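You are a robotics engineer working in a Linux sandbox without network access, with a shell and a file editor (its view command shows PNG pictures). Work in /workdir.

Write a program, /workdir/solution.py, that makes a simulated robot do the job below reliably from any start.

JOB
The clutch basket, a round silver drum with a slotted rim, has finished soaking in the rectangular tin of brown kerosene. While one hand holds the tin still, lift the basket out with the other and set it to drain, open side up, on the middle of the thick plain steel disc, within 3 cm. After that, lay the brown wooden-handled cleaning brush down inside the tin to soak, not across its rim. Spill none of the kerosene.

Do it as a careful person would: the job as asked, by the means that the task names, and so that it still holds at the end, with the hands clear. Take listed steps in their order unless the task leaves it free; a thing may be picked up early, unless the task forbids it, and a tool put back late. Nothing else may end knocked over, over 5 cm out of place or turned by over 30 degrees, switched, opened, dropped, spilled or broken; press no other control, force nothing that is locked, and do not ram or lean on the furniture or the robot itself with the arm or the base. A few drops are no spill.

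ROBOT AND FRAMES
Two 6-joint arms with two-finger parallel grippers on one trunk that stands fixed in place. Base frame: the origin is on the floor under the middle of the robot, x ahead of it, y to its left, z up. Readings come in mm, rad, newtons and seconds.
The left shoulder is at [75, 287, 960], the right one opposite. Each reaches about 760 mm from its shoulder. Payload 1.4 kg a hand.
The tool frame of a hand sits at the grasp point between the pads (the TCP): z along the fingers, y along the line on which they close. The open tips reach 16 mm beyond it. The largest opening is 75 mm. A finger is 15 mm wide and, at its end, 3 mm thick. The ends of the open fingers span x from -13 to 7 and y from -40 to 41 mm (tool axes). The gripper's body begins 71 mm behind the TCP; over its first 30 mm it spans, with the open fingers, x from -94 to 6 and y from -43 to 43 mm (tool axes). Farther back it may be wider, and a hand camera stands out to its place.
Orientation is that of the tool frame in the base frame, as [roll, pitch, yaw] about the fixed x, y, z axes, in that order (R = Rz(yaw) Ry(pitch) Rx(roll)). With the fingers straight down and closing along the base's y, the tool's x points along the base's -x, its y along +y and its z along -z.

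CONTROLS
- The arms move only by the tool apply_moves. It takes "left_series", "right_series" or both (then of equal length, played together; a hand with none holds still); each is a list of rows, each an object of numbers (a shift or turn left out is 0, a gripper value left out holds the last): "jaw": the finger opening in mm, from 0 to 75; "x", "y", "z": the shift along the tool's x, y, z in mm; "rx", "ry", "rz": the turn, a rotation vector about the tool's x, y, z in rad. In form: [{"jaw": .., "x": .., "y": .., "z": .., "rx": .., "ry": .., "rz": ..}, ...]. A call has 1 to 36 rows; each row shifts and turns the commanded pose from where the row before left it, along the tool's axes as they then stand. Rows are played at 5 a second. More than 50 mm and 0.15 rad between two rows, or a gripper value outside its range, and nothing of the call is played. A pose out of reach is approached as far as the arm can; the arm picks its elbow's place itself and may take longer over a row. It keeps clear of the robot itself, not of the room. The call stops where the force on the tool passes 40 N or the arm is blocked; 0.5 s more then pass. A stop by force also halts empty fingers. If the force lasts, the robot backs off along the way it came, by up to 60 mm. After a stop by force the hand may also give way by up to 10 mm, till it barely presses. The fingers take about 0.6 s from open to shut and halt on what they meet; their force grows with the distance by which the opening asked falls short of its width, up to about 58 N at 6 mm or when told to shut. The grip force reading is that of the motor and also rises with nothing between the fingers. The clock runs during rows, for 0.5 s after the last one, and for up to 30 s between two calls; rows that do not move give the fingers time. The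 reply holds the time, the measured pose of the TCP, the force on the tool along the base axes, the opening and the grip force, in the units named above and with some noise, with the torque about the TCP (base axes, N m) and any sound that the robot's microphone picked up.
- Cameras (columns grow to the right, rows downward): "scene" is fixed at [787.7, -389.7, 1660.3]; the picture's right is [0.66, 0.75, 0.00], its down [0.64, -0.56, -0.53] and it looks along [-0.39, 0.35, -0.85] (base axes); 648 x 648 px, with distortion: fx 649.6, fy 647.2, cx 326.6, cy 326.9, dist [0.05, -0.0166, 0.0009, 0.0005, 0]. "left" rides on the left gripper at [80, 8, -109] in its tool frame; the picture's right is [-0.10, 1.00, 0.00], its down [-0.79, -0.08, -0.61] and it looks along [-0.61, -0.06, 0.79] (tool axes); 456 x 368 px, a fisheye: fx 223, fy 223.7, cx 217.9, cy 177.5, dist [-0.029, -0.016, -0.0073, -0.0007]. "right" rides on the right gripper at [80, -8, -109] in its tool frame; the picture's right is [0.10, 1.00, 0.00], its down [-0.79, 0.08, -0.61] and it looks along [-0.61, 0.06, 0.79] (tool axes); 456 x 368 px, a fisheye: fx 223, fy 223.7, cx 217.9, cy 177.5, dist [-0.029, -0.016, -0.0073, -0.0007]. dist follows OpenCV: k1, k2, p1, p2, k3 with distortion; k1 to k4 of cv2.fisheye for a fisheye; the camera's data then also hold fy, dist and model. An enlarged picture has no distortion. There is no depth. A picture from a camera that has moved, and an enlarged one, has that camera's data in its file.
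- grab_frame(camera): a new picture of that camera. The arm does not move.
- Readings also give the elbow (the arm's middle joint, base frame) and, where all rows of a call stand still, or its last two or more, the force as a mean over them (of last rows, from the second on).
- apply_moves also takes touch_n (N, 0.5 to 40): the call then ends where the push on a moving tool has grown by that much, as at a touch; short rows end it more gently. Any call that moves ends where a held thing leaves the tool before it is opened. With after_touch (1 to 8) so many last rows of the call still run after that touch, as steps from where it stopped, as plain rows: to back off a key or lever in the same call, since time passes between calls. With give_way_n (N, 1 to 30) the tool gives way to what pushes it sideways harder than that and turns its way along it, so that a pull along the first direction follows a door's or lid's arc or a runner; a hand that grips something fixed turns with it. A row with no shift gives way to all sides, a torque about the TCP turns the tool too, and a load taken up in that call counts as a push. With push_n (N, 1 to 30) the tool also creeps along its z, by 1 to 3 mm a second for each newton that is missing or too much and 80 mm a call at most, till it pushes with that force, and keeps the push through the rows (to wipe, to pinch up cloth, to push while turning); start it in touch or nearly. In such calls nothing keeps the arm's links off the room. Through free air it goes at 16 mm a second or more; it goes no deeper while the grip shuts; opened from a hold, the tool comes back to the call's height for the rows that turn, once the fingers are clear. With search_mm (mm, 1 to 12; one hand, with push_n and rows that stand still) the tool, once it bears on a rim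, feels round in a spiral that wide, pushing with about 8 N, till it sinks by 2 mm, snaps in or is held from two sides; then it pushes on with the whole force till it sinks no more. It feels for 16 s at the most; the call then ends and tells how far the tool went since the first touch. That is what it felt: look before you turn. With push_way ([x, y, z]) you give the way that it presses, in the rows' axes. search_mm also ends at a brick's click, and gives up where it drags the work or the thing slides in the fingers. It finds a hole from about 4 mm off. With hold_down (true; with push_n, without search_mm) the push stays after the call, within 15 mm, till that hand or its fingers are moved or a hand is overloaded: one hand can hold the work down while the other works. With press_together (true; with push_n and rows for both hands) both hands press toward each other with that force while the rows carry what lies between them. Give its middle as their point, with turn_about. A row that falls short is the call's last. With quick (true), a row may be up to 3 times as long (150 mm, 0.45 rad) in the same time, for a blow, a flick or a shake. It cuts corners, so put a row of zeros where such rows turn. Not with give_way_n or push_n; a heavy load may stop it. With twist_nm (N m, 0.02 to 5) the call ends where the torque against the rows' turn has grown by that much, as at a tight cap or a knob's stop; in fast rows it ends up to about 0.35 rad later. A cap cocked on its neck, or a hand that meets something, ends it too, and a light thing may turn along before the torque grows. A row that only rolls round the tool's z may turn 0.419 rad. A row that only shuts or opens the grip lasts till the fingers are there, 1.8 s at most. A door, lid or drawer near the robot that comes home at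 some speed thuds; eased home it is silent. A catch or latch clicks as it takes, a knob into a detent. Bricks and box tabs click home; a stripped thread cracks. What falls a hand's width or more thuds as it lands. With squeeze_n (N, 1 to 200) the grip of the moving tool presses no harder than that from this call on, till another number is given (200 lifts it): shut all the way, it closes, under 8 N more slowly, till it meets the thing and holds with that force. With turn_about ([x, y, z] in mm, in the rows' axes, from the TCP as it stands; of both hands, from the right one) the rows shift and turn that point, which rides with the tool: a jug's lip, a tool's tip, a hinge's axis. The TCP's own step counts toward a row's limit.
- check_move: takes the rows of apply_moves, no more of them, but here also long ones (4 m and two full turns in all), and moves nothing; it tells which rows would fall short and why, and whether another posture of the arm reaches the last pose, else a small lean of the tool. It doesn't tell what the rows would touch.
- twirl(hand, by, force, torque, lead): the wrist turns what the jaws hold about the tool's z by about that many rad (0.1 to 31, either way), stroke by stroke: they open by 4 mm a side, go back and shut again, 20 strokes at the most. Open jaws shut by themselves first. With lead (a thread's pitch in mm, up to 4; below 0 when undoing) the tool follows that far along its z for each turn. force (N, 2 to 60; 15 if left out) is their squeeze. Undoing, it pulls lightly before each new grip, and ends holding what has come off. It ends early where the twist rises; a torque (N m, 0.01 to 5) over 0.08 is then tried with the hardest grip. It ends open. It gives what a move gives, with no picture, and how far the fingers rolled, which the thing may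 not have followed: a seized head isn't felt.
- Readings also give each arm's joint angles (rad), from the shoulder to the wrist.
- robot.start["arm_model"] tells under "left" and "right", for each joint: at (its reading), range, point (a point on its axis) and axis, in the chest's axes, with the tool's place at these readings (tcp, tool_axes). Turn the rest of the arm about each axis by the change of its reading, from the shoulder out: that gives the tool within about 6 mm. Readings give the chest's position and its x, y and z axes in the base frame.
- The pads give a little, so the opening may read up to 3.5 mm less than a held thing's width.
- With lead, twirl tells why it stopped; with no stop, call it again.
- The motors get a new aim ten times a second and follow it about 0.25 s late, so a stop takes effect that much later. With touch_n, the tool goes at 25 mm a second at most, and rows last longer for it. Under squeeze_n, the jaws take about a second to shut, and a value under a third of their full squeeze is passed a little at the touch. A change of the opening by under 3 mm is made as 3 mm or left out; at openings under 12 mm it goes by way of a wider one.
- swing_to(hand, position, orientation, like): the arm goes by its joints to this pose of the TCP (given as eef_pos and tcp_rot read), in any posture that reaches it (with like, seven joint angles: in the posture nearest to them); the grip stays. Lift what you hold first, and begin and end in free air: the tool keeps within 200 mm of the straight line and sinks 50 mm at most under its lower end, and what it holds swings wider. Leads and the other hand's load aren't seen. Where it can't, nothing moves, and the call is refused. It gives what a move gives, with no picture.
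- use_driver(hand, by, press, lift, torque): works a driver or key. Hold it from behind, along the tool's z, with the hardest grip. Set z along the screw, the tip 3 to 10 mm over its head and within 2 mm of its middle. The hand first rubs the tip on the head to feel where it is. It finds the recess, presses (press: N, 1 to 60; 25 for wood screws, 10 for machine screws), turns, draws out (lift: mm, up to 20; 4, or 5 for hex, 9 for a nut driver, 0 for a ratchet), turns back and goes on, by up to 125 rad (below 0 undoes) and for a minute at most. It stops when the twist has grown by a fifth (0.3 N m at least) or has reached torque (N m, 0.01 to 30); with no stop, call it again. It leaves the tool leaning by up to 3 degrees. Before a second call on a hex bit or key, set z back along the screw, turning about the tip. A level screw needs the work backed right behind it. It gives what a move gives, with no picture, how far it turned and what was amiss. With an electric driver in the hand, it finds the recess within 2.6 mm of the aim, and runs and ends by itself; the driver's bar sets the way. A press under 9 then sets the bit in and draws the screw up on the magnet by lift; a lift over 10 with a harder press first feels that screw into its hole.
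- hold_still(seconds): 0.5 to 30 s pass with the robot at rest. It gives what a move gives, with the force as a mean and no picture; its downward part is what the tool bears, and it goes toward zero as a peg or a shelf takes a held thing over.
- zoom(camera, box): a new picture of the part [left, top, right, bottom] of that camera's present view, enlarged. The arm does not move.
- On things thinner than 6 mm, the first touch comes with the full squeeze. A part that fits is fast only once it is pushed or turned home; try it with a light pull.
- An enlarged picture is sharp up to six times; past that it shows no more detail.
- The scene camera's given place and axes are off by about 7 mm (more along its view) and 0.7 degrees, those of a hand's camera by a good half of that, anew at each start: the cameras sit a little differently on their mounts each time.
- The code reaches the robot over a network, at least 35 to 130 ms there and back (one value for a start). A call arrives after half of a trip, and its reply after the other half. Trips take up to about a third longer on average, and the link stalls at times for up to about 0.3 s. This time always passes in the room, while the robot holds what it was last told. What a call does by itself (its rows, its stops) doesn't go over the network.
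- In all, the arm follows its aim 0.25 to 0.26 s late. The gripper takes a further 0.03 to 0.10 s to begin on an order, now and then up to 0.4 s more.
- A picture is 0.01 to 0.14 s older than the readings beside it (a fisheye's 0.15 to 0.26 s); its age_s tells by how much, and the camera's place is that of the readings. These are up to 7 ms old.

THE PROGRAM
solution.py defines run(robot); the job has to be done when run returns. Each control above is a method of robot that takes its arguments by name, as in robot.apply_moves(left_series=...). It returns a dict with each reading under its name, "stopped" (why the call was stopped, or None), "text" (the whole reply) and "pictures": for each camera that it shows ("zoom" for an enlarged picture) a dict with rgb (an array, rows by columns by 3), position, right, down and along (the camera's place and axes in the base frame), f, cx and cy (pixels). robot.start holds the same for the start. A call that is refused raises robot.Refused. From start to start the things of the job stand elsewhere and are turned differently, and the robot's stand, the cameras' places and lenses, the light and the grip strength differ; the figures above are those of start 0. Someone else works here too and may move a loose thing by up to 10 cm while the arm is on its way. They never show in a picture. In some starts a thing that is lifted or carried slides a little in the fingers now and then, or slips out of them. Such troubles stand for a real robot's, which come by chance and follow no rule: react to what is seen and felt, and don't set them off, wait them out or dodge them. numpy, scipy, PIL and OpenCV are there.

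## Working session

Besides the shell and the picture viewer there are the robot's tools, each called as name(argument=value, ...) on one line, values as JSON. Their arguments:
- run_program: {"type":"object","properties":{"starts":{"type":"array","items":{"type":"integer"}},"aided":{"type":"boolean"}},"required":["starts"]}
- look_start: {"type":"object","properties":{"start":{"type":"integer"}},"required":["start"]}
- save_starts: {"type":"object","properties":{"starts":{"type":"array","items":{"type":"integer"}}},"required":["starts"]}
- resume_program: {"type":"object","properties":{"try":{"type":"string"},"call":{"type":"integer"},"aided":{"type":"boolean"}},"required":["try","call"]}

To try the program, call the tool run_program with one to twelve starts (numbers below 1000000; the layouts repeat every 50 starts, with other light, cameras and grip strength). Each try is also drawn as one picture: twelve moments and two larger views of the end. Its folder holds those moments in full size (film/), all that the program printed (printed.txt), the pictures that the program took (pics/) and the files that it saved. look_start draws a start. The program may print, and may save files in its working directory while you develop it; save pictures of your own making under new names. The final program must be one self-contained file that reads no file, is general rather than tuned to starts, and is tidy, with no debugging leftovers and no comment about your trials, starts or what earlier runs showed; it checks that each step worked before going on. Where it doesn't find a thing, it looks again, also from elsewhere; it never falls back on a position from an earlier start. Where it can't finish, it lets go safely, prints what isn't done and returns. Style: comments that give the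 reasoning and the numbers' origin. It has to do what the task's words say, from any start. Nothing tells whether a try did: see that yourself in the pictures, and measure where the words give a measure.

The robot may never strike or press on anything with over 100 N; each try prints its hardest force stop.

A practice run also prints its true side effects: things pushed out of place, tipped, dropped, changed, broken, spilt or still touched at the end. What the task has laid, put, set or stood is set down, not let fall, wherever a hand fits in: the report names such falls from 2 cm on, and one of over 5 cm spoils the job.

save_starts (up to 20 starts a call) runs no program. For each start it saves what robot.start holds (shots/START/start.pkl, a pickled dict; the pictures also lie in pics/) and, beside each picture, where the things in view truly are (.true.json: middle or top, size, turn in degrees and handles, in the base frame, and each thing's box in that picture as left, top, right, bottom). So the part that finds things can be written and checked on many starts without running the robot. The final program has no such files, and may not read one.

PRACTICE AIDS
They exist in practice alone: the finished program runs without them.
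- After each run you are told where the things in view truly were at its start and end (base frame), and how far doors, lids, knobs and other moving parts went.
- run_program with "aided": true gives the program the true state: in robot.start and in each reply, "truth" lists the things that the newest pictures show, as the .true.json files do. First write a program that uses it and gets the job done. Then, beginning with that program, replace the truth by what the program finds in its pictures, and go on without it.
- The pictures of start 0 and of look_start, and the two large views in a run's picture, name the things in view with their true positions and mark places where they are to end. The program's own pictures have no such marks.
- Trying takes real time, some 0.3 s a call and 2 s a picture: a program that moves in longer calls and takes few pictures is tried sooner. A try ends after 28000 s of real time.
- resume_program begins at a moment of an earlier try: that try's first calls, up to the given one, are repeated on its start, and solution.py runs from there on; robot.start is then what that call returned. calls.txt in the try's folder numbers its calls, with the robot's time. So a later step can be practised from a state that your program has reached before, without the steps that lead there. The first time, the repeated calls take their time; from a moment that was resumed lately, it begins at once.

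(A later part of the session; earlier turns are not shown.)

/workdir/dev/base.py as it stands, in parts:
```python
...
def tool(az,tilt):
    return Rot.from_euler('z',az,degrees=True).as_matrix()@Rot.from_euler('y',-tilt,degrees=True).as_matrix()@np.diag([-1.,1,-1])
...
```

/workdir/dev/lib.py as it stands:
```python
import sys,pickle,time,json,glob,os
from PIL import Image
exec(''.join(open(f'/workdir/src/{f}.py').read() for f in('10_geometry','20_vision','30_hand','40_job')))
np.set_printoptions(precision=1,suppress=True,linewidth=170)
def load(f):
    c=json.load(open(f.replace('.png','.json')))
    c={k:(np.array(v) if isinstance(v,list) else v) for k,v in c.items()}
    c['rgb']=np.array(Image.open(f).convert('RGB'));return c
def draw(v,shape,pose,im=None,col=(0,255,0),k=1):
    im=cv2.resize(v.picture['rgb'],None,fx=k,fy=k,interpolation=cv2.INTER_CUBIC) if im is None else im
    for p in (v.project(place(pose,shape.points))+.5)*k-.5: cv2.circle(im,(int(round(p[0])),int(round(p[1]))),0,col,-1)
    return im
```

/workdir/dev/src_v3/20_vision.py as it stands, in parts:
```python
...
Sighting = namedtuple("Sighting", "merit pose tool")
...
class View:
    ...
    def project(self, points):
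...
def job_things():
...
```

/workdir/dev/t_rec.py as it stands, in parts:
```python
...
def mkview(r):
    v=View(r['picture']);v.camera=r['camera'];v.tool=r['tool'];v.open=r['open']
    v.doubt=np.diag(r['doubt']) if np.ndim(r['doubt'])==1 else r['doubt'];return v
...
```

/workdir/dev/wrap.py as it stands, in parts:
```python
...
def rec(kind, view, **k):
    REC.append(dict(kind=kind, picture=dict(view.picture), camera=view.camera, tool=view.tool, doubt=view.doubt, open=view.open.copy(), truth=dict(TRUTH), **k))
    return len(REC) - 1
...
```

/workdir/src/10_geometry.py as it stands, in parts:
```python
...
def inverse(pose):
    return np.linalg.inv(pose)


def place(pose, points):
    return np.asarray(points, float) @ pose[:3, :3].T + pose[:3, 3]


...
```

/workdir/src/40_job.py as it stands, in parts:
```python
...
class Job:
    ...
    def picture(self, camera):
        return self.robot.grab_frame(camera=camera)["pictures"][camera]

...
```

run_program(starts=[1,10,15,18,20,21,22,24,28,29,35,37], aided=true)

```text
start 1: the program ran to its end; ended at 418 s after 303 calls; force stops 0; side effects: none; picture: runs/019_start1/film.png
truly, at the start (base frame, mm): clutch basket middle [610.0, -30.0, 785.0], turned -90.0 degrees; kerosene wash tin middle [610.0, -30.0, 797.0], turned -90.0 degrees; steel anvil disc middle [662.0, -244.0, 773.0], turned 113.0 degrees; cleaning brush middle [684.0, 243.0, 767.0], turned 105.0 degrees
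truly, at the end (base frame, mm): clutch basket middle [663.0, -241.0, 808.0], turned -86.0 degrees; kerosene wash tin middle [610.0, -32.0, 797.0], turned -90.0 degrees; steel anvil disc middle [662.0, -244.0, 773.0], turned 113.0 degrees; cleaning brush middle [595.0, -13.0, 780.0], turned -57.0 degrees
truly, parts that move: main bearing ring turns from 0 (shut) to 360 (open) degrees: 0 at the start, 0 to 0 on the way, 0 at the end; connecting rod turns from 0 (shut) to 360 (open) degrees: 0 at the start, 0 to 0 on the way, 0 at the end; lower bearing ring turns from 0 (shut) to 360 (open) degrees: 0 at the start, 0 to 0 on the way, 0 at the end
Trying again: the right hand stopped short: stopped in row 3 (right hand): the held thing left the tool; the commanded pose is now the measured one
Trying again: the right hand stopped short: stopped in row 1 (right hand): the held thing left the tool; the commanded pose is now the measured one
Trying again: the right hand stopped short: stopped in row 4 (right hand): the held thing left the tool; the commanded pose is now the measured one
Trying again: the left hand stopped short: stopped in row 6 (left hand): the held thing left the tool; the commanded pose is now the measured one
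Trying again: something is in the way of the left hand
Done: the basket drains on the disc and the brush soaks in the tin.

start 10: the program ran to its end; ended at 289 s after 194 calls; force stops 0; side effects: none; picture: runs/019_start10/film.png
truly, at the start (base frame, mm): clutch basket middle [610.0, 70.0, 785.0], turned -90.0 degrees; kerosene wash tin middle [610.0, 70.0, 797.0], turned -90.0 degrees; steel anvil disc middle [685.0, -264.0, 773.0], turned -174.0 degrees; cleaning brush middle [521.0, 359.0, 767.0], turned -136.0 degrees
truly, at the end (base frame, mm): clutch basket middle [680.0, -264.0, 808.0], turned -90.0 degrees; kerosene wash tin middle [610.0, 70.0, 797.0], turned -90.0 degrees; steel anvil disc middle [685.0, -264.0, 773.0], turned -174.0 degrees; cleaning brush middle [594.0, 88.0, 780.0], turned -56.0 degrees
truly, parts that move: main bearing ring turns from 0 (shut) to 360 (open) degrees: 0 at the start, 0 to 0 on the way, 0 at the end; lower bearing ring turns from 0 (shut) to 360 (open) degrees: 0 at the start, 0 to 0 on the way, 0 at the end; connecting rod turns from 0 (shut) to 360 (open) degrees: 0 at the start, 0 to 0 on the way, 0 at the end
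Trying again: something is in the way of the right hand
Trying again: the left hand stopped short: stopped in row 6 (left hand): the held thing left the tool; the commanded pose is now the measured one
Trying again: the left hand stopped short: stopped in row 8 (left hand): the held thing left the tool; the commanded pose is now the measured one
Trying again: the left hand stopped short: stopped in row 6 (left hand): the held thing left the tool; the commanded pose is now the measured one
Done: the basket drains on the disc and the brush soaks in the tin.

start 15: the program ran to its end; ended at 135 s after 102 calls; force stops 0; side effects: none; picture: runs/019_start15/film.png
truly, at the start (base frame, mm): clutch basket middle [610.0, -30.0, 785.0], turned -90.0 degrees; kerosene wash tin middle [610.0, -30.0, 797.0], turned -90.0 degrees; steel anvil disc middle [569.0, -323.0, 773.0], turned 49.0 degrees; cleaning brush middle [524.0, 265.0, 767.0], turned -22.0 degrees
truly, at the end (base frame, mm): clutch basket middle [610.0, -30.0, 785.0], turned -90.0 degrees; kerosene wash tin middle [610.0, -30.0, 797.0], turned -90.0 degrees; steel anvil disc middle [569.0, -323.0, 773.0], turned 49.0 degrees; cleaning brush middle [524.0, 265.0, 767.0], turned -22.0 degrees
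Trying again: the basket is not where it was seen
Trying again: the basket is not where it was seen
Trying again: the basket is not where it was seen
Trying again: the basket is not where it was seen
Trying again: the basket is not where it was seen
Trying again: the basket is not where it was seen
Trying again: the basket is not where it was seen
Not done: the basket is not on the disc and the brush is not in the tin (the basket is not where it was seen).

start 18: the program ran to its end; ended at 244 s after 169 calls; force stops 0; side effects: none; picture: runs/019_start18/film.png
truly, at the start (base frame, mm): clutch basket middle [560.0, -30.0, 785.0], turned -90.0 degrees; kerosene wash tin middle [560.0, -30.0, 797.0], turned -90.0 degrees; steel anvil disc middle [609.0, -303.0, 773.0], turned -31.0 degrees; cleaning brush middle [497.0, 360.0, 767.0], turned -106.0 degrees
truly, at the end (base frame, mm): clutch basket middle [612.0, -300.0, 808.0], turned -88.0 degrees; kerosene wash tin middle [561.0, -30.0, 797.0], turned -90.0 degrees; steel anvil disc middle [609.0, -303.0, 773.0], turned -31.0 degrees; cleaning brush middle [544.0, -12.0, 780.0], turned -58.0 degrees
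truly, parts that move: main bearing ring turns from 0 (shut) to 360 (open) degrees: 0 at the start, 0 to 0 on the way, 0 at the end; connecting rod turns from 0 (shut) to 360 (open) degrees: 0 at the start, 0 to 0 on the way, 0 at the end
Trying again: the right hand stopped short: stopped in row 4 (right hand): the held thing left the tool; the commanded pose is now the measured one
Trying again: something is in the way of the left hand
Trying again: the left hand stopped short: stopped in row 5 (left hand): the held thing left the tool; the commanded pose is now the measured one
Done: the basket drains on the disc and the brush soaks in the tin.

start 20: the program ran to its end; ended at 204 s after 143 calls; force stops 0; side effects: none; picture: runs/019_start20/film.png
truly, at the start (base frame, mm): clutch basket middle [560.0, -30.0, 785.0], turned -90.0 degrees; kerosene wash tin middle [560.0, -30.0, 797.0], turned -90.0 degrees; steel anvil disc middle [549.0, -319.0, 773.0], turned 131.0 degrees; cleaning brush middle [476.0, 185.0, 767.0], turned 170.0 degrees
truly, at the end (base frame, mm): clutch basket middle [548.0, -317.0, 808.0], turned -90.0 degrees; kerosene wash tin middle [561.0, -30.0, 797.0], turned -90.0 degrees; steel anvil disc middle [549.0, -319.0, 773.0], turned 131.0 degrees; cleaning brush middle [547.0, -11.0, 780.0], turned -57.0 degrees
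Done: the basket drains on the disc and the brush soaks in the tin.

start 21: the program ran to its end; ended at 133 s after 110 calls; force stops 0; side effects: none; picture: runs/019_start21/film.png
truly, at the start (base frame, mm): clutch basket middle [510.0, 20.0, 785.0], turned -90.0 degrees; kerosene wash tin middle [510.0, 20.0, 797.0], turned -90.0 degrees; steel anvil disc middle [379.0, -242.0, 773.0], turned 27.0 degrees; cleaning brush middle [378.0, 260.0, 767.0], turned -98.0 degrees
truly, at the end (base frame, mm): clutch basket middle [514.0, 23.0, 785.0], turned -91.0 degrees; kerosene wash tin middle [511.0, 18.0, 797.0], turned -90.0 degrees; steel anvil disc middle [379.0, -242.0, 773.0], turned 27.0 degrees; cleaning brush middle [378.0, 260.0, 767.0], turned -98.0 degrees
truly, parts that move: main bearing ring turns from 0 (shut) to 360 (open) degrees: 0 at the start, 0 to 0 on the way, 0 at the end; connecting rod turns from 0 (shut) to 360 (open) degrees: 0 at the start, 0 to 0 on the way, 0 at the end; lower bearing ring turns from 0 (shut) to 360 (open) degrees: 0 at the start, 0 to 0 on the way, 0 at the end
Trying again: the disc is not where it was seen
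Trying again: the disc is not where it was seen
Trying again: the disc is not where it was seen
Trying again: the disc is not where it was seen
Trying again: the disc is not where it was seen
Trying again: the disc is not where it was seen
Trying again: the disc is not where it was seen
Not done: the basket is not on the disc and the brush is not in the tin (the disc is not where it was seen).

start 22: the program ran to its end; ended at 133 s after 99 calls; force stops 0; side effects: none; picture: runs/019_start22/film.png
truly, at the start (base frame, mm): clutch basket middle [510.0, -30.0, 785.0], turned -90.0 degrees; kerosene wash tin middle [510.0, -30.0, 797.0], turned -90.0 degrees; steel anvil disc middle [566.0, -250.0, 773.0], turned -106.0 degrees; cleaning brush middle [400.0, 147.0, 767.0], turned 10.0 degrees
truly, at the end (base frame, mm): clutch basket middle [563.0, -247.0, 808.0], turned -90.0 degrees; kerosene wash tin middle [510.0, -30.0, 797.0], turned -90.0 degrees; steel anvil disc middle [566.0, -250.0, 773.0], turned -106.0 degrees; cleaning brush middle [493.0, -12.0, 780.0], turned -55.0 degrees
truly, parts that move: connecting rod turns from 0 (shut) to 360 (open) degrees: 0 at the start, 0 to 0 on the way, 0 at the end; main bearing ring turns from 0 (shut) to 360 (open) degrees: 0 at the start, 0 to 0 on the way, 0 at the end
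Done: the basket drains on the disc and the brush soaks in the tin.

start 24: the program ran to its end; ended at 178 s after 137 calls; force stops 0; side effects: none; picture: runs/019_start24/film.png
truly, at the start (base frame, mm): clutch basket middle [510.0, 70.0, 785.0], turned -90.0 degrees; kerosene wash tin middle [510.0, 70.0, 797.0], turned -90.0 degrees; steel anvil disc middle [567.0, -153.0, 773.0], turned -134.0 degrees; cleaning brush middle [431.0, 424.0, 767.0], turned -106.0 degrees
truly, at the end (base frame, mm): clutch basket middle [571.0, -147.0, 808.0], turned -92.0 degrees; kerosene wash tin middle [510.0, 69.0, 797.0], turned -90.0 degrees; steel anvil disc middle [567.0, -153.0, 773.0], turned -134.0 degrees; cleaning brush middle [435.0, 424.0, 767.0], turned -104.0 degrees
truly, parts that move: connecting rod turns from 0 (shut) to 360 (open) degrees: 0 at the start, 0 to 0 on the way, 0 at the end; main bearing ring turns from 0 (shut) to 360 (open) degrees: 0 at the start, 0 to 0 on the way, 0 at the end; lower bearing ring turns from 0 (shut) to 360 (open) degrees: 0 at the start, 0 to 0 on the way, 0 at the end
Trying again: the tin is not where it was seen
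Trying again: the tin is not where it was seen
Trying again: the tin is not where it was seen
Trying again: the tin is not where it was seen
Trying again: the tin is not where it was seen
Trying again: the tin is not where it was seen
Trying again: the tin is not where it was seen
Trying again: the tin is not where it was seen
Trying again: the tin is not where it was seen
Not done: the brush is not in the tin (the tin is not where it was seen).

start 28: the program ran to its end; ended at 289 s after 193 calls; force stops 0; side effects: none; picture: runs/019_start28/film.png
truly, at the start (base frame, mm): clutch basket middle [560.0, -30.0, 785.0], turned -90.0 degrees; kerosene wash tin middle [560.0, -30.0, 797.0], turned -90.0 degrees; steel anvil disc middle [484.0, -379.0, 773.0], turned -115.0 degrees; cleaning brush middle [603.0, 235.0, 767.0], turned -119.0 degrees
truly, at the end (base frame, mm): clutch basket middle [489.0, -379.0, 808.0], turned -103.0 degrees; kerosene wash tin middle [562.0, -31.0, 797.0], turned -90.0 degrees; steel anvil disc middle [484.0, -379.0, 773.0], turned -115.0 degrees; cleaning brush middle [550.0, -12.0, 781.0], turned -58.0 degrees
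truly, parts that move: main bearing ring turns from 0 (shut) to 360 (open) degrees: 0 at the start, 0 to 0 on the way, 0 at the end; connecting rod turns from 0 (shut) to 360 (open) degrees: 0 at the start, 0 to 0 on the way, 0 at the end
Trying again: the left hand stopped short: stopped in row 6 (left hand): the held thing left the tool; the commanded pose is now the measured one
Trying again: the brush is seen somewhere else at each look
Done: the basket drains on the disc and the brush soaks in the tin.

start 29: the program ran to its end; ended at 138 s after 97 calls; force stops 0; side effects: none; picture: runs/019_start29/film.png
truly, at the start (base frame, mm): clutch basket middle [560.0, 20.0, 785.0], turned -90.0 degrees; kerosene wash tin middle [560.0, 20.0, 797.0], turned -90.0 degrees; steel anvil disc middle [453.0, -236.0, 773.0], turned -24.0 degrees; cleaning brush middle [397.0, 188.0, 767.0], turned 92.0 degrees
truly, at the end (base frame, mm): clutch basket middle [461.0, -232.0, 808.0], turned -92.0 degrees; kerosene wash tin middle [560.0, 20.0, 797.0], turned -90.0 degrees; steel anvil disc middle [453.0, -236.0, 773.0], turned -24.0 degrees; cleaning brush middle [544.0, 38.0, 780.0], turned -55.0 degrees
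truly, parts that move: connecting rod turns from 0 (shut) to 360 (open) degrees: 0 at the start, 0 to 0 on the way, 0 at the end
Done: the basket drains on the disc and the brush soaks in the tin.

start 35: the program ran to its end; ended at 147 s after 102 calls; force stops 0; side effects: none; picture: runs/019_start35/film.png
truly, at the start (base frame, mm): clutch basket middle [610.0, 20.0, 785.0], turned -90.0 degrees; kerosene wash tin middle [610.0, 20.0, 797.0], turned -90.0 degrees; steel anvil disc middle [583.0, -278.0, 773.0], turned 83.0 degrees; cleaning brush middle [520.0, 291.0, 767.0], turned -16.0 degrees
truly, at the end (base frame, mm): clutch basket middle [583.0, -277.0, 808.0], turned -94.0 degrees; kerosene wash tin middle [611.0, 19.0, 797.0], turned -90.0 degrees; steel anvil disc middle [583.0, -278.0, 773.0], turned 83.0 degrees; cleaning brush middle [594.0, 40.0, 780.0], turned -56.0 degrees
truly, parts that move: main bearing ring turns from 0 (shut) to 360 (open) degrees: 0 at the start, 0 to 0 on the way, 0 at the end; lower bearing ring turns from 0 (shut) to 360 (open) degrees: 0 at the start, 0 to 0 on the way, 0 at the end; connecting rod turns from 0 (shut) to 360 (open) degrees: 0 at the start, 0 to 0 on the way, 0 at the end
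Done: the basket drains on the disc and the brush soaks in the tin.

start 37: the program ran to its end; ended at 133 s after 90 calls; force stops 0; side effects: none; picture: runs/019_start37/film.png
truly, at the start (base frame, mm): clutch basket middle [560.0, 20.0, 785.0], turned -90.0 degrees; kerosene wash tin middle [560.0, 20.0, 797.0], turned -90.0 degrees; steel anvil disc middle [514.0, -204.0, 773.0], turned -48.0 degrees; cleaning brush middle [452.0, 361.0, 767.0], turned -119.0 degrees
truly, at the end (base frame, mm): clutch basket middle [514.0, -205.0, 808.0], turned -90.0 degrees; kerosene wash tin middle [560.0, 20.0, 797.0], turned -90.0 degrees; steel anvil disc middle [514.0, -204.0, 773.0], turned -48.0 degrees; cleaning brush middle [544.0, 38.0, 780.0], turned -56.0 degrees
truly, parts that move: connecting rod turns from 0 (shut) to 360 (open) degrees: 0 at the start, 0 to 0 on the way, 0 at the end
Done: the basket drains on the disc and the brush soaks in the tin.
```

```bash
cd /workdir; for s in 15 21 24; do echo == $s; n=$(grep -n "spot.*m0\.[0-3]\|spot disc right m0.4" runs/019_start$s/log.txt | head -1 | cut -d: -f1); true; done; cut -c1-150 runs/019_start15/log.txt | sed -n '9,18p'; echo; cut -c1-150 runs/019_start21/log.txt | sed -n '/right grip/,$p' | head -12; echo;  cut -c1-150 runs/019_start24/log.txt | sed -n '/left grip 2/,$p' | head -12; cat dev/show.py
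```

```text
== 15
== 21
== 24
 18.6 #6 spot tin left m0.45 [614.8 -35.5 835. ] y3 p-0 r0 hand [-0.1 -0.1  0.5 -0.1  0.1 -0.1] T[610.0, -30.0, 797.0] y-90.0 s0
 23.4 left lowered [589.9  68.8 825. ] az3 t31 [ 0.4  0.   0.5  0.1 -0.  -0.1]
 26.2 left grip 4.2
 27.4 right plan [593.2 -76.8 799.1] az-15 t35
 32.3 #7 spot tin right m0.28 [607.7 -36.4 835. ] y4 p-0 r0 hand [ 2.7  0.2  3.1  1.  -1.1 -2.1] T[610.0, -30.0, 797.0] y-90.0 s0
 32.3 #8 spot basket right m0.52 [593.4 -44.8 799.9] y7 p5 r-5 hand [-2.4 -2.   2.1 -0.1  0.9  2.9] T[610.0, -30.0, 785.0] y-90.0 s0
 32.3 right plan [ 584.8 -103.8  799.6] az-8 t32
 35.8 #9 spot tin right m0.26 [614.5 -50.5 835. ] y-80 p-0 r0 hand [ 0.  -0.  -0.7 -0.2  0.1  0.1] T[610.0, -30.0, 797.0] y-90.0 s0
 35.8 #10 spot basket right m0.21 [ 539.4 -291.3  829. ] y-4 p-0 r0 hand [-0.1  0.3 -2.3  0.7  0.1 -0.1] T[610.0, -30.0, 785.0] y-90.0 s0
 38.1 #11 spot basket scene m0.62 [608.5 -19.1 806. ] y0 p-0 r0 hand [ 0.  0. -2.  0. -0. -0.] T[610.0, -30.0, 785.0] y-90.0 s0

 43.2 right grip 5.3
 47.4 right MISS [494.5 -46.  801.3] az-15 t26 [-6.  -4.1 -3.2 -1.   1.4  0.1] [ 0.  -1.3 -1.  -0.5  0.2 -0. ]
 55.7 right plan [ 351.1 -280.6  814.3] az-15 t26
 65.4 #13 held basket m0.25 [ 365.8 -221.9  911.4] y0 p0 r-1 slid [-0.7  0.8 -2.4 -0.5  0.1  0.1] open 5.3 T[367.0, -224.0, 892.0] y-91.0 s1
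 65.4 #14 spot disc right m0.43 [ 379.6 -238.9  786. ] y-1 p-0 r0 hand [-0.   0.   1.8 -0.1 -0.1  0. ] T[379.0, -242.0, 773.0] y27.0 s0
 67.0 #15 spot disc scene m0.54 [ 373.  -222.5  786. ] y-0 p-0 r0 hand [ 0.   0.   0.7  0.  -0.  -0. ] T[379.0, -242.0, 773.0] y27.0 s0
 67.0 right plan [ 352.4 -279.2  814.3] az-15 t26
 68.7 #16 held basket m0.26 [ 367.1 -220.9  912.4] y0 p0 r-1 slid [-0.6  0.9 -2.3 -0.6  0.3  0.2] open 5.3 T[368.0, -224.0, 893.0] y-91.0 s1
 68.7 #17 spot disc right m0.38 [ 379.4 -237.3  786. ] y-1 p-0 r0 hand [-0.1 -0.   0.8 -0.1 -0.   0. ] T[379.0, -242.0, 773.0] y27.0 s0
 70.3 #18 spot disc scene m0.53 [ 373.3 -222.2  786. ] y-0 p-0 r0 hand [ 0.   0.   0.2  0.  -0.  -0. ] T[379.0, -242.0, 773.0] y27.0 s0
 70.3 right plan [ 353.5 -279.6  815.9] az-15 t26
 72.2 #19 held basket m0.28 [ 368.4 -220.4  908.5] y1 p4 r1 slid [-1.   0.9 -3.4  0.9  3.9  0.1] open 5.3 T[370.0, -223.0, 892.0] y-91.0 s1

102.3 left grip 20.3
105.7 #22 held brush m0.59 [447.3 434.5 894.8] y-104 p-1 r0 slid [ 3.2 -1.6  2.1 -0.7  0.3 -0.6] open 20.3 T[437.0, 424.0, 887.0] y-106.0 s2
105.7 left plan [574.2   4.5 861.3] az-52 t37
112.5 #23 held brush m0.60 [555.9  26.4 903. ] y128 p10 r-0 slid [ 0.4  0.7 -0.2  0.2  0.1  0.2] open 20.3 T[559.0, 41.0, 890.0] y126.0 s9
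112.5 #24 spot tin left m0.31 [491.   17.5 835. ] y-87 p-0 r0 hand [ 0.1  0.1 -0.2  0.1 -0.1 -0.1] T[510.0, 69.0, 797.0] y-90.0 s0
114.2 #25 spot tin scene m0.46 [510.6  62.9 835. ] y-0 p-0 r0 hand [ 0.  0.  5. -0. -0.  0.] T[510.0, 69.0, 797.0] y-90.0 s0
114.2 left plan [559.6   5.7 861.6] az-55 t37
117.3 #26 held brush m0.61 [541.6  27.  904. ] y124 p10 r0 slid [ 0.4  0.5  0.2  0.1  0.4 -0.2] open 20.3 T[545.0, 41.0, 890.0] y123.0 s9
117.3 #27 spot tin left m0.25 [491.6  15.8 835. ] y-87 p-0 r0 hand [-0.1 -0.  -0.1 -0.   0.1  0.1] T[510.0, 69.0, 797.0] y-90.0 s0
119.0 #28 spot tin scene m0.52 [510.1  62.2 835. ] y0 p-0 r0 hand [ 0.   0.   6.5 -0.  -0.   0. ] T[510.0, 69.0, 797.0] y-90.0 s0
119.0 left plan [559.2   5.  861.6] az-54 t37
124.1 #29 held brush m0.59 [540.8  26.5 902.9] y125 p10 r-0 slid [-0.1  0.2 -0.2 -0.1 -0.  -0.1] open 20.3 T[545.0, 40.0, 890.0] y123.0 s10
from t_rec import *
ims=[]
for a in sys.argv[1:]:
    run,n=a.split(':');r=pickle.load(open(f'runs/{run}/rec.pkl','rb'))[int(n)];v=mkview(r)
    things={t.name:t for t in job_things()};th=things[r['name']];things['tin'].pose=r['tin'];th.pose=r['pose']
    if os.environ.get('OLD'): b=Sighting(*r['result'])
    elif r['kind']=='spot': b=th.spot(v,r['area'],None if th.name=='tin' else r['tin'])
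    else: v.doubt=grip_doubt(v.tool);b=fit(v,th.shape,r['pose'],spread(),r['tin'],tries=16)
    p=v.tool@inverse(b.tool)@b.pose;k=int(os.environ.get('K',4))
    im=cv2.resize(v.picture['rgb'],None,fx=k,fy=k,interpolation=cv2.INTER_CUBIC);im=np.clip(255*(im/255.)**.7,0,255).astype(np.uint8)
    P=place(p,th.shape.points);sight=v.camera[:3,3]-P;front=(sight*(th.shape.normals@p[:3,:3].T)).sum(1)/np.linalg.norm(sight,axis=1)
    used=(th.shape.facing*(front-.1)>=0)&v.shows(P,None if th.name=='tin' else r['tin'])
    px=(v.project(P)+.5)*k-.5
    for q in px[used]: cv2.circle(im,tuple(map(int,q.round())),1,(0,255,0),-1)
    c=np.clip(((px.min(0)+px.max(0))/2).astype(int),(300,400),(im.shape[1]-300,im.shape[0]-400))
    ims.append(im[c[1]-400:c[1]+400,c[0]-300:c[0]+300]);print(a,round(b.merit,2))
Image.fromarray(np.hstack(ims)).save('dev/a.png')
```

```bash
cd /workdir && cat dev/t_rec.py; cat > dev/full.py <<'EOF'
# whole recorded views, upright, with the hidden part darkened and the recorded fit in green
from t_rec import *
ims=[]
for a in sys.argv[1:]:
    run,n=a.split(':');r=pickle.load(open(f'runs/{run}/rec.pkl','rb'))[int(n)];v=mkview(r)
    th={t.name:t for t in job_things()}[r['name']];b=Sighting(*r['result']);p=v.tool@inverse(b.tool)@b.pose;k=1.5
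    im=np.clip(255*(v.picture['rgb']/255.)**.7,0,255)
    im[v.open==0]*=(1,.6,.6)
    im=cv2.resize(im.astype(np.uint8),None,fx=k,fy=k,interpolation=cv2.INTER_CUBIC)
    for q in (v.project(place(p,th.shape.points))+.5)*k-.5: cv2.circle(im,tuple(map(int,q.round())),0,(0,255,0),-1)
    if im.shape[0]<600: im=im[::-1,::-1]
    ims.append(im[:552,:684] if im.shape[0]<600 else im[250:802,150:834])
while len(ims)%2: ims.append(ims[0]*0)
Image.fromarray(np.vstack([np.hstack(ims[i:i+2]) for i in range(0,len(ims),2)])).save('dev/a.png')
EOF
python3 dev/full.py 019_start15:7 019_start15:8 019_start21:14 019_start24:24; cut -c1-150 runs/019_start15/log.txt | sed -n '19,28p'
```

```text
from lib import *
def mkview(r):
    v=View(r['picture']);v.camera=r['camera'];v.tool=r['tool'];v.open=r['open']
    v.doubt=np.diag(r['doubt']) if np.ndim(r['doubt'])==1 else r['doubt'];return v
def tdesc(p): return f"{p[:3,3]} y{heading(p):.0f} p{-np.degrees(np.arcsin(p[2,0])):.1f} r{np.degrees(np.arcsin(p[2,1])):.1f}"
def grip_doubt(tool,sig=(5,3,5,1.5,4,1.5)):
    return block_diag(tool[:3,:3],tool[:3,:3])@np.diag(np.r_[sig[:3],np.radians(sig[3:])])
if __name__=='__main__':
  R=pickle.load(open(sys.argv[1]+'/rec.pkl','rb'));which=list(map(int,sys.argv[3:])) or range(len(R))
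  for n in which:
    r=R[n]
    if r['name']!=sys.argv[2] and sys.argv[2]!='all':continue
    things={t.name:t for t in job_things()};th=things[r['name']];things['tin'].pose=r['tin'];th.pose=r['pose'];v=mkview(r);T=r['truth'].get(r['name'])
    t0=time.time()
    if r['kind']=='spot':
        b=th.spot(v,r['area'],None if th.name=='tin' else r['tin']);p=b.pose
    else:
        v.doubt=grip_doubt(v.tool);b=fit(v,th.shape,r['pose'],spread(),r['tin'],tries=16);p=v.tool@inverse(b.tool)@b.pose
    print(n,r['kind'],r['name'],'scene' if r['picture']['rgb'].shape[0]>600 else 'hand',f"old {r['result'][0]:.2f} new {b.merit:.2f}",tdesc(p),difference(v.tool,b.tool)*[1,1,1,57,57,57],T and (T['centre'],T['yaw'],T['tilt']),f'{time.time()-t0:.1f}s')
 40.2 right plan [593.5 -76.4 799.1] az-15 t35
 41.7 #12 spot tin right m0.23 [616.4 -29.5 835. ] y-80 p-0 r0 hand [ 0.1 -0.1  0.9  0.  -0.1  0.1] T[610.0, -30.0, 797.0] y-90.0 s0
 41.7 #13 spot basket right m0.24 [578.6 -51.  806. ] y-15 p-0 r0 hand [-0.  -0.   0.2 -0.  -0.1  0. ] T[610.0, -30.0, 785.0] y-90.0 s0
 43.8 #14 spot basket scene m0.67 [608.4 -20.2 806. ] y0 p-0 r0 hand [ 0.  0. -3.  0. -0. -0.] T[610.0, -30.0, 785.0] y-90.0 s0
 45.8 right plan [593.5 -77.5 799.1] az-15 t35
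 47.0 #15 spot tin right m0.25 [616.  -30.3 835. ] y-80 p-0 r0 hand [ 0.1 -0.   0.1  0.  -0.1  0.1] T[610.0, -30.0, 797.0] y-90.0 s0
 47.0 #16 spot basket right m0.50 [591.4 -43.5 800.4] y7 p5 r-5 hand [-0.6 -0.4  0.6 -0.   0.2  0.5] T[610.0, -30.0, 785.0] y-90.0 s0
 47.0 right plan [ 583.3 -102.7  799.9] az-7 t35
 49.5 #17 spot tin right m0.26 [616.6 -54.9 835. ] y-80 p-0 r0 hand [-0.1  0.1 -0.   0.  -0.2  0.1] T[610.0, -30.0, 797.0] y-90.0 s0
 49.5 #18 spot basket right m0.57 [590.8 -46.2 799.7] y6 p6 r-6 hand [-0.1  0.   0.7  0.1 -0.   0. ] T[610.0, -30.0, 785.0] y-90.0 s0
```

View /workdir/dev/a.png

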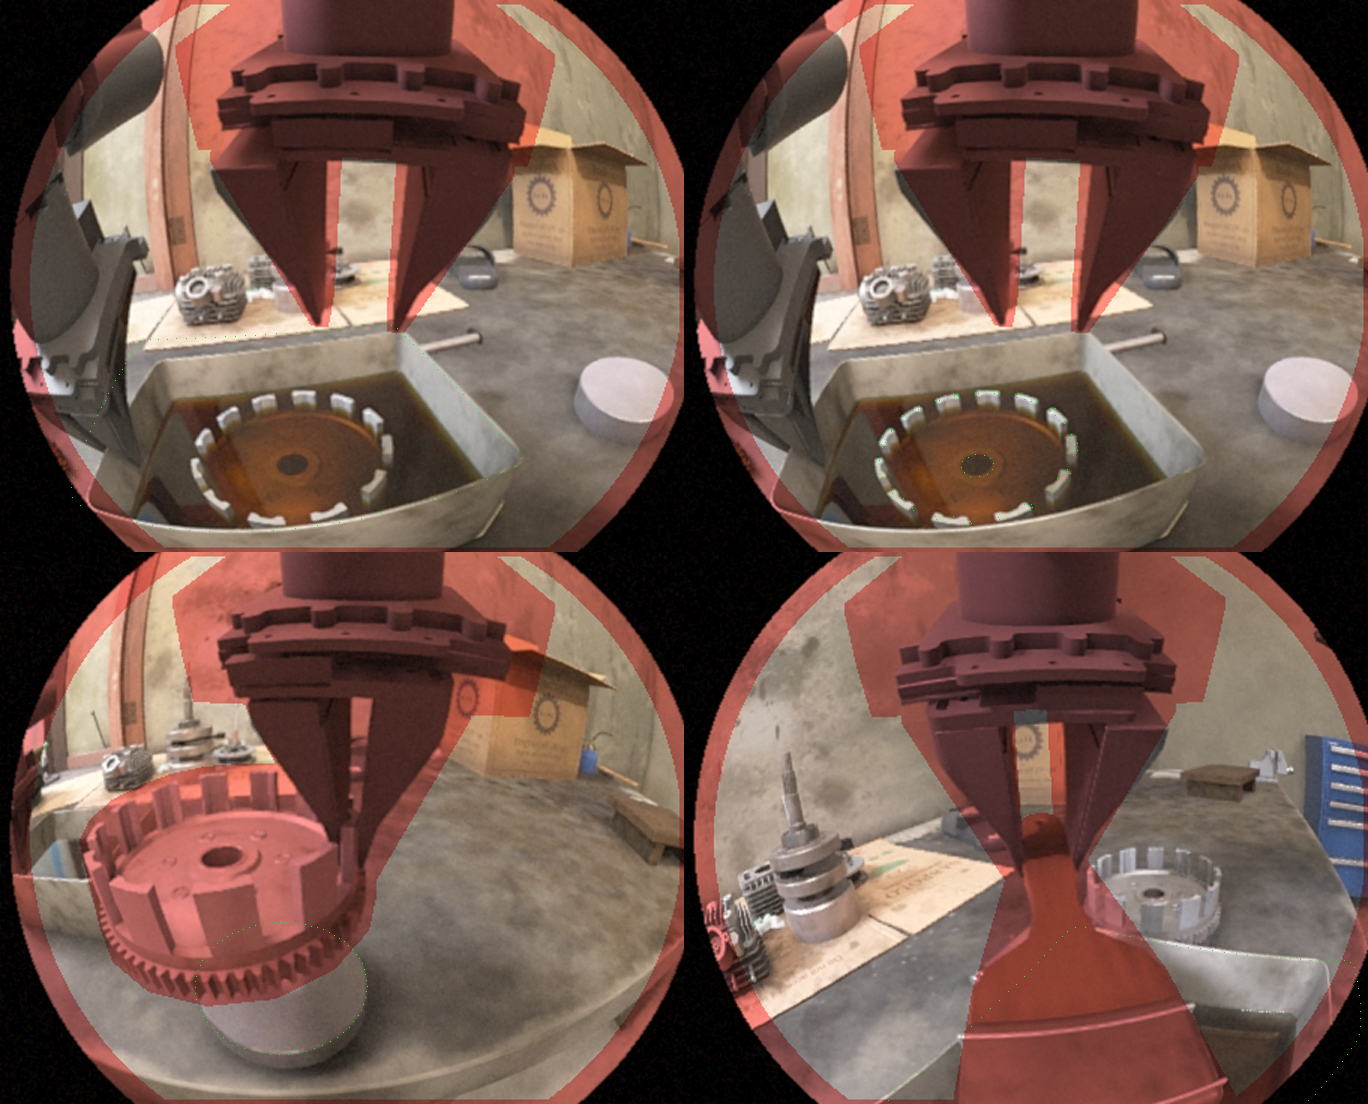

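```bash
cd /workdir && wc -l src/*.py && cat src/10_geometry.py
```

```text
  146 src/10_geometry.py
  331 src/20_vision.py
  302 src/30_hand.py
  501 src/40_job.py
 1280 total
import contextlib
import functools
import itertools
from collections import namedtuple

import cv2
import numpy as np
from scipy.linalg import block_diag
from scipy.spatial.transform import Rotation

# Sizes of the things in mm, measured on enlarged pictures. A thing's pose is a 4 x 4 matrix
# in the base frame, with its origin in the middle of its top.
BENCH_Z = 760.0
TIN_HALF = np.array([85.3, 105.3])      # to the middle of the rolled rim; the long side is y
TIN_HEIGHT = 75.0
TIN_FLOOR = 3.0                         # inner floor above the bench
KEROSENE_DEPTH = 38.0                   # at most: the tips of the basket's rim stand out of it
BASKET_HEIGHT = 43.0
BASKET_RADIUS = 67.0                    # of the gear ring at its foot
TAB_RADII = (57.0, 61.5)                # the slotted rim: twelve tabs, 17 degrees wide
TAB_ANGLES = np.arange(15, 360, 30)
TAB_HEIGHT = 24.0                       # above the basket's floor
DISC_RADIUS = 59.0
DISC_HEIGHT = 26.0
BRUSH_HEIGHT = 12.5                     # of the handle's top, lying on the bench
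HANDLE_THICKNESS = 11.0
# Half-width along the handle up to the ferrule, and along the ferrule; x points to the bristles.
HANDLE_PROFILE = np.array([[-86, 0], [-86, 3.9], [-81.5, 8.5], [-65.7, 10.8], [-32.8, 10.7],
                           [-1.4, 7.7], [13.9, 10.6], [24.9, 22.5], [34.9, 26.6], [45.4, 26.3]])
FERRULE_PROFILE = np.array([[46, 27], [79, 27]])
# With the splayed bristles, as far out as they are stiff enough to catch on a wall.
BRUSH_OUTLINE = np.array([(x, side * y, 0) for side in (-1, 1)
                          for x, y in (*HANDLE_PROFILE, (118, 37))])

WORK_AREA = ((280, 800), (-600, 600))   # x and y of the part of the bench that the arms reach
CLEAR_Z = 900.0                         # a basket held at this height passes 25 mm over the tin


class Trouble(Exception):
    """A step cannot be finished."""


class OutOfReach(Trouble):
    """None of the planned poses can be reached."""


# ---------------------------------------------------------------------------------- poses

def shift(x=0.0, y=0.0, z=0.0):
    pose = np.eye(4)
    pose[:3, 3] = x, y, z
    return pose


def spin(vector):
    """Pose that turns by a rotation vector (rad)."""
    pose = np.eye(4)
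    pose[:3, :3] = cv2.Rodrigues(np.asarray(vector, float))[0]
    return pose


def turn(x=0.0, y=0.0, z=0.0):
    """Pose that turns by a rotation vector in degrees."""
    return spin(np.radians([x, y, z]))


def inverse(pose):
    return np.linalg.inv(pose)


def place(pose, points):
    return np.asarray(points, float) @ pose[:3, :3].T + pose[:3, 3]


def nudge(pose, step, pivot):
    """The pose turned by step[3:] about the pivot and shifted by step[:3], in base axes."""
    return shift(*(pivot + step[:3])) @ spin(step[3:]) @ shift(*-pivot) @ pose


def difference(a, b):
    """Shift (mm) and turn (rad) in base axes that take pose a to pose b."""
    return np.r_[b[:3, 3] - a[:3, 3], Rotation.from_matrix(b[:3, :3] @ a[:3, :3].T).as_rotvec()]


def between(a, b, part):
    return nudge(a, difference(a, b) * part, a[:3, 3])


def apart(a, b):
    """Level distance between two poses."""
    return np.linalg.norm(a[:2, 3] - b[:2, 3])


def heading(pose):
    return np.degrees(np.arctan2(pose[1, 0], pose[0, 0]))


def angle(a, b):
    """Degrees by which two poses are turned against each other."""
    return np.degrees(np.linalg.norm(difference(a, b)[3:]))


def raised(pose, height):
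    return shift(z=height) @ pose


def around(pose, reach):
    return [(middle - reach, middle + reach) for middle in pose[:2, 3]]


def pointing(tilt):
    """Tool axes with upright pads closing along y, the fingers tilted from down toward x."""
    return turn(y=180 - tilt)


def azimuth(tool):
    """The way that a hand faces, in degrees left of straight ahead."""
    return np.degrees(np.arctan2(-tool[0, 1], tool[1, 1]))


def lean(pose):
    """Degrees by which a thing's z axis, or a hand's fingers, are off the vertical."""
    return np.degrees(np.arccos(min(abs(pose[2, 2]), 1)))


def levelled(pose):
    """A thing's pose set upright by the smallest turn."""
    axis = np.cross(pose[:3, 2], (0, 0, 1))
    upright = axis / (np.linalg.norm(axis) + 1e-9) * np.radians(lean(pose))
    return nudge(pose, np.r_[0, 0, 0, upright], pose[:3, 3])


def beside_tin(tin, points):
    """Level distance of points from the tin's wall (below 0 inside), and height over its rim."""
    local = place(inverse(tin), points)
    over = np.abs(local[..., :2]) - TIN_HALF
    return np.linalg.norm(np.maximum(over, 0), axis=-1) + np.minimum(over.max(-1), 0), local[..., 2]


def tin_gap(tin, points, side=0):
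    """Distance of points from the tin's walls.

    With a side (1 outside, -1 inside), a point on the other side counts by its height alone.
    """
    level, height = beside_tin(tin, points)
    return np.where(level * side < 0, height, np.hypot(level, np.maximum(height, 0)))
```

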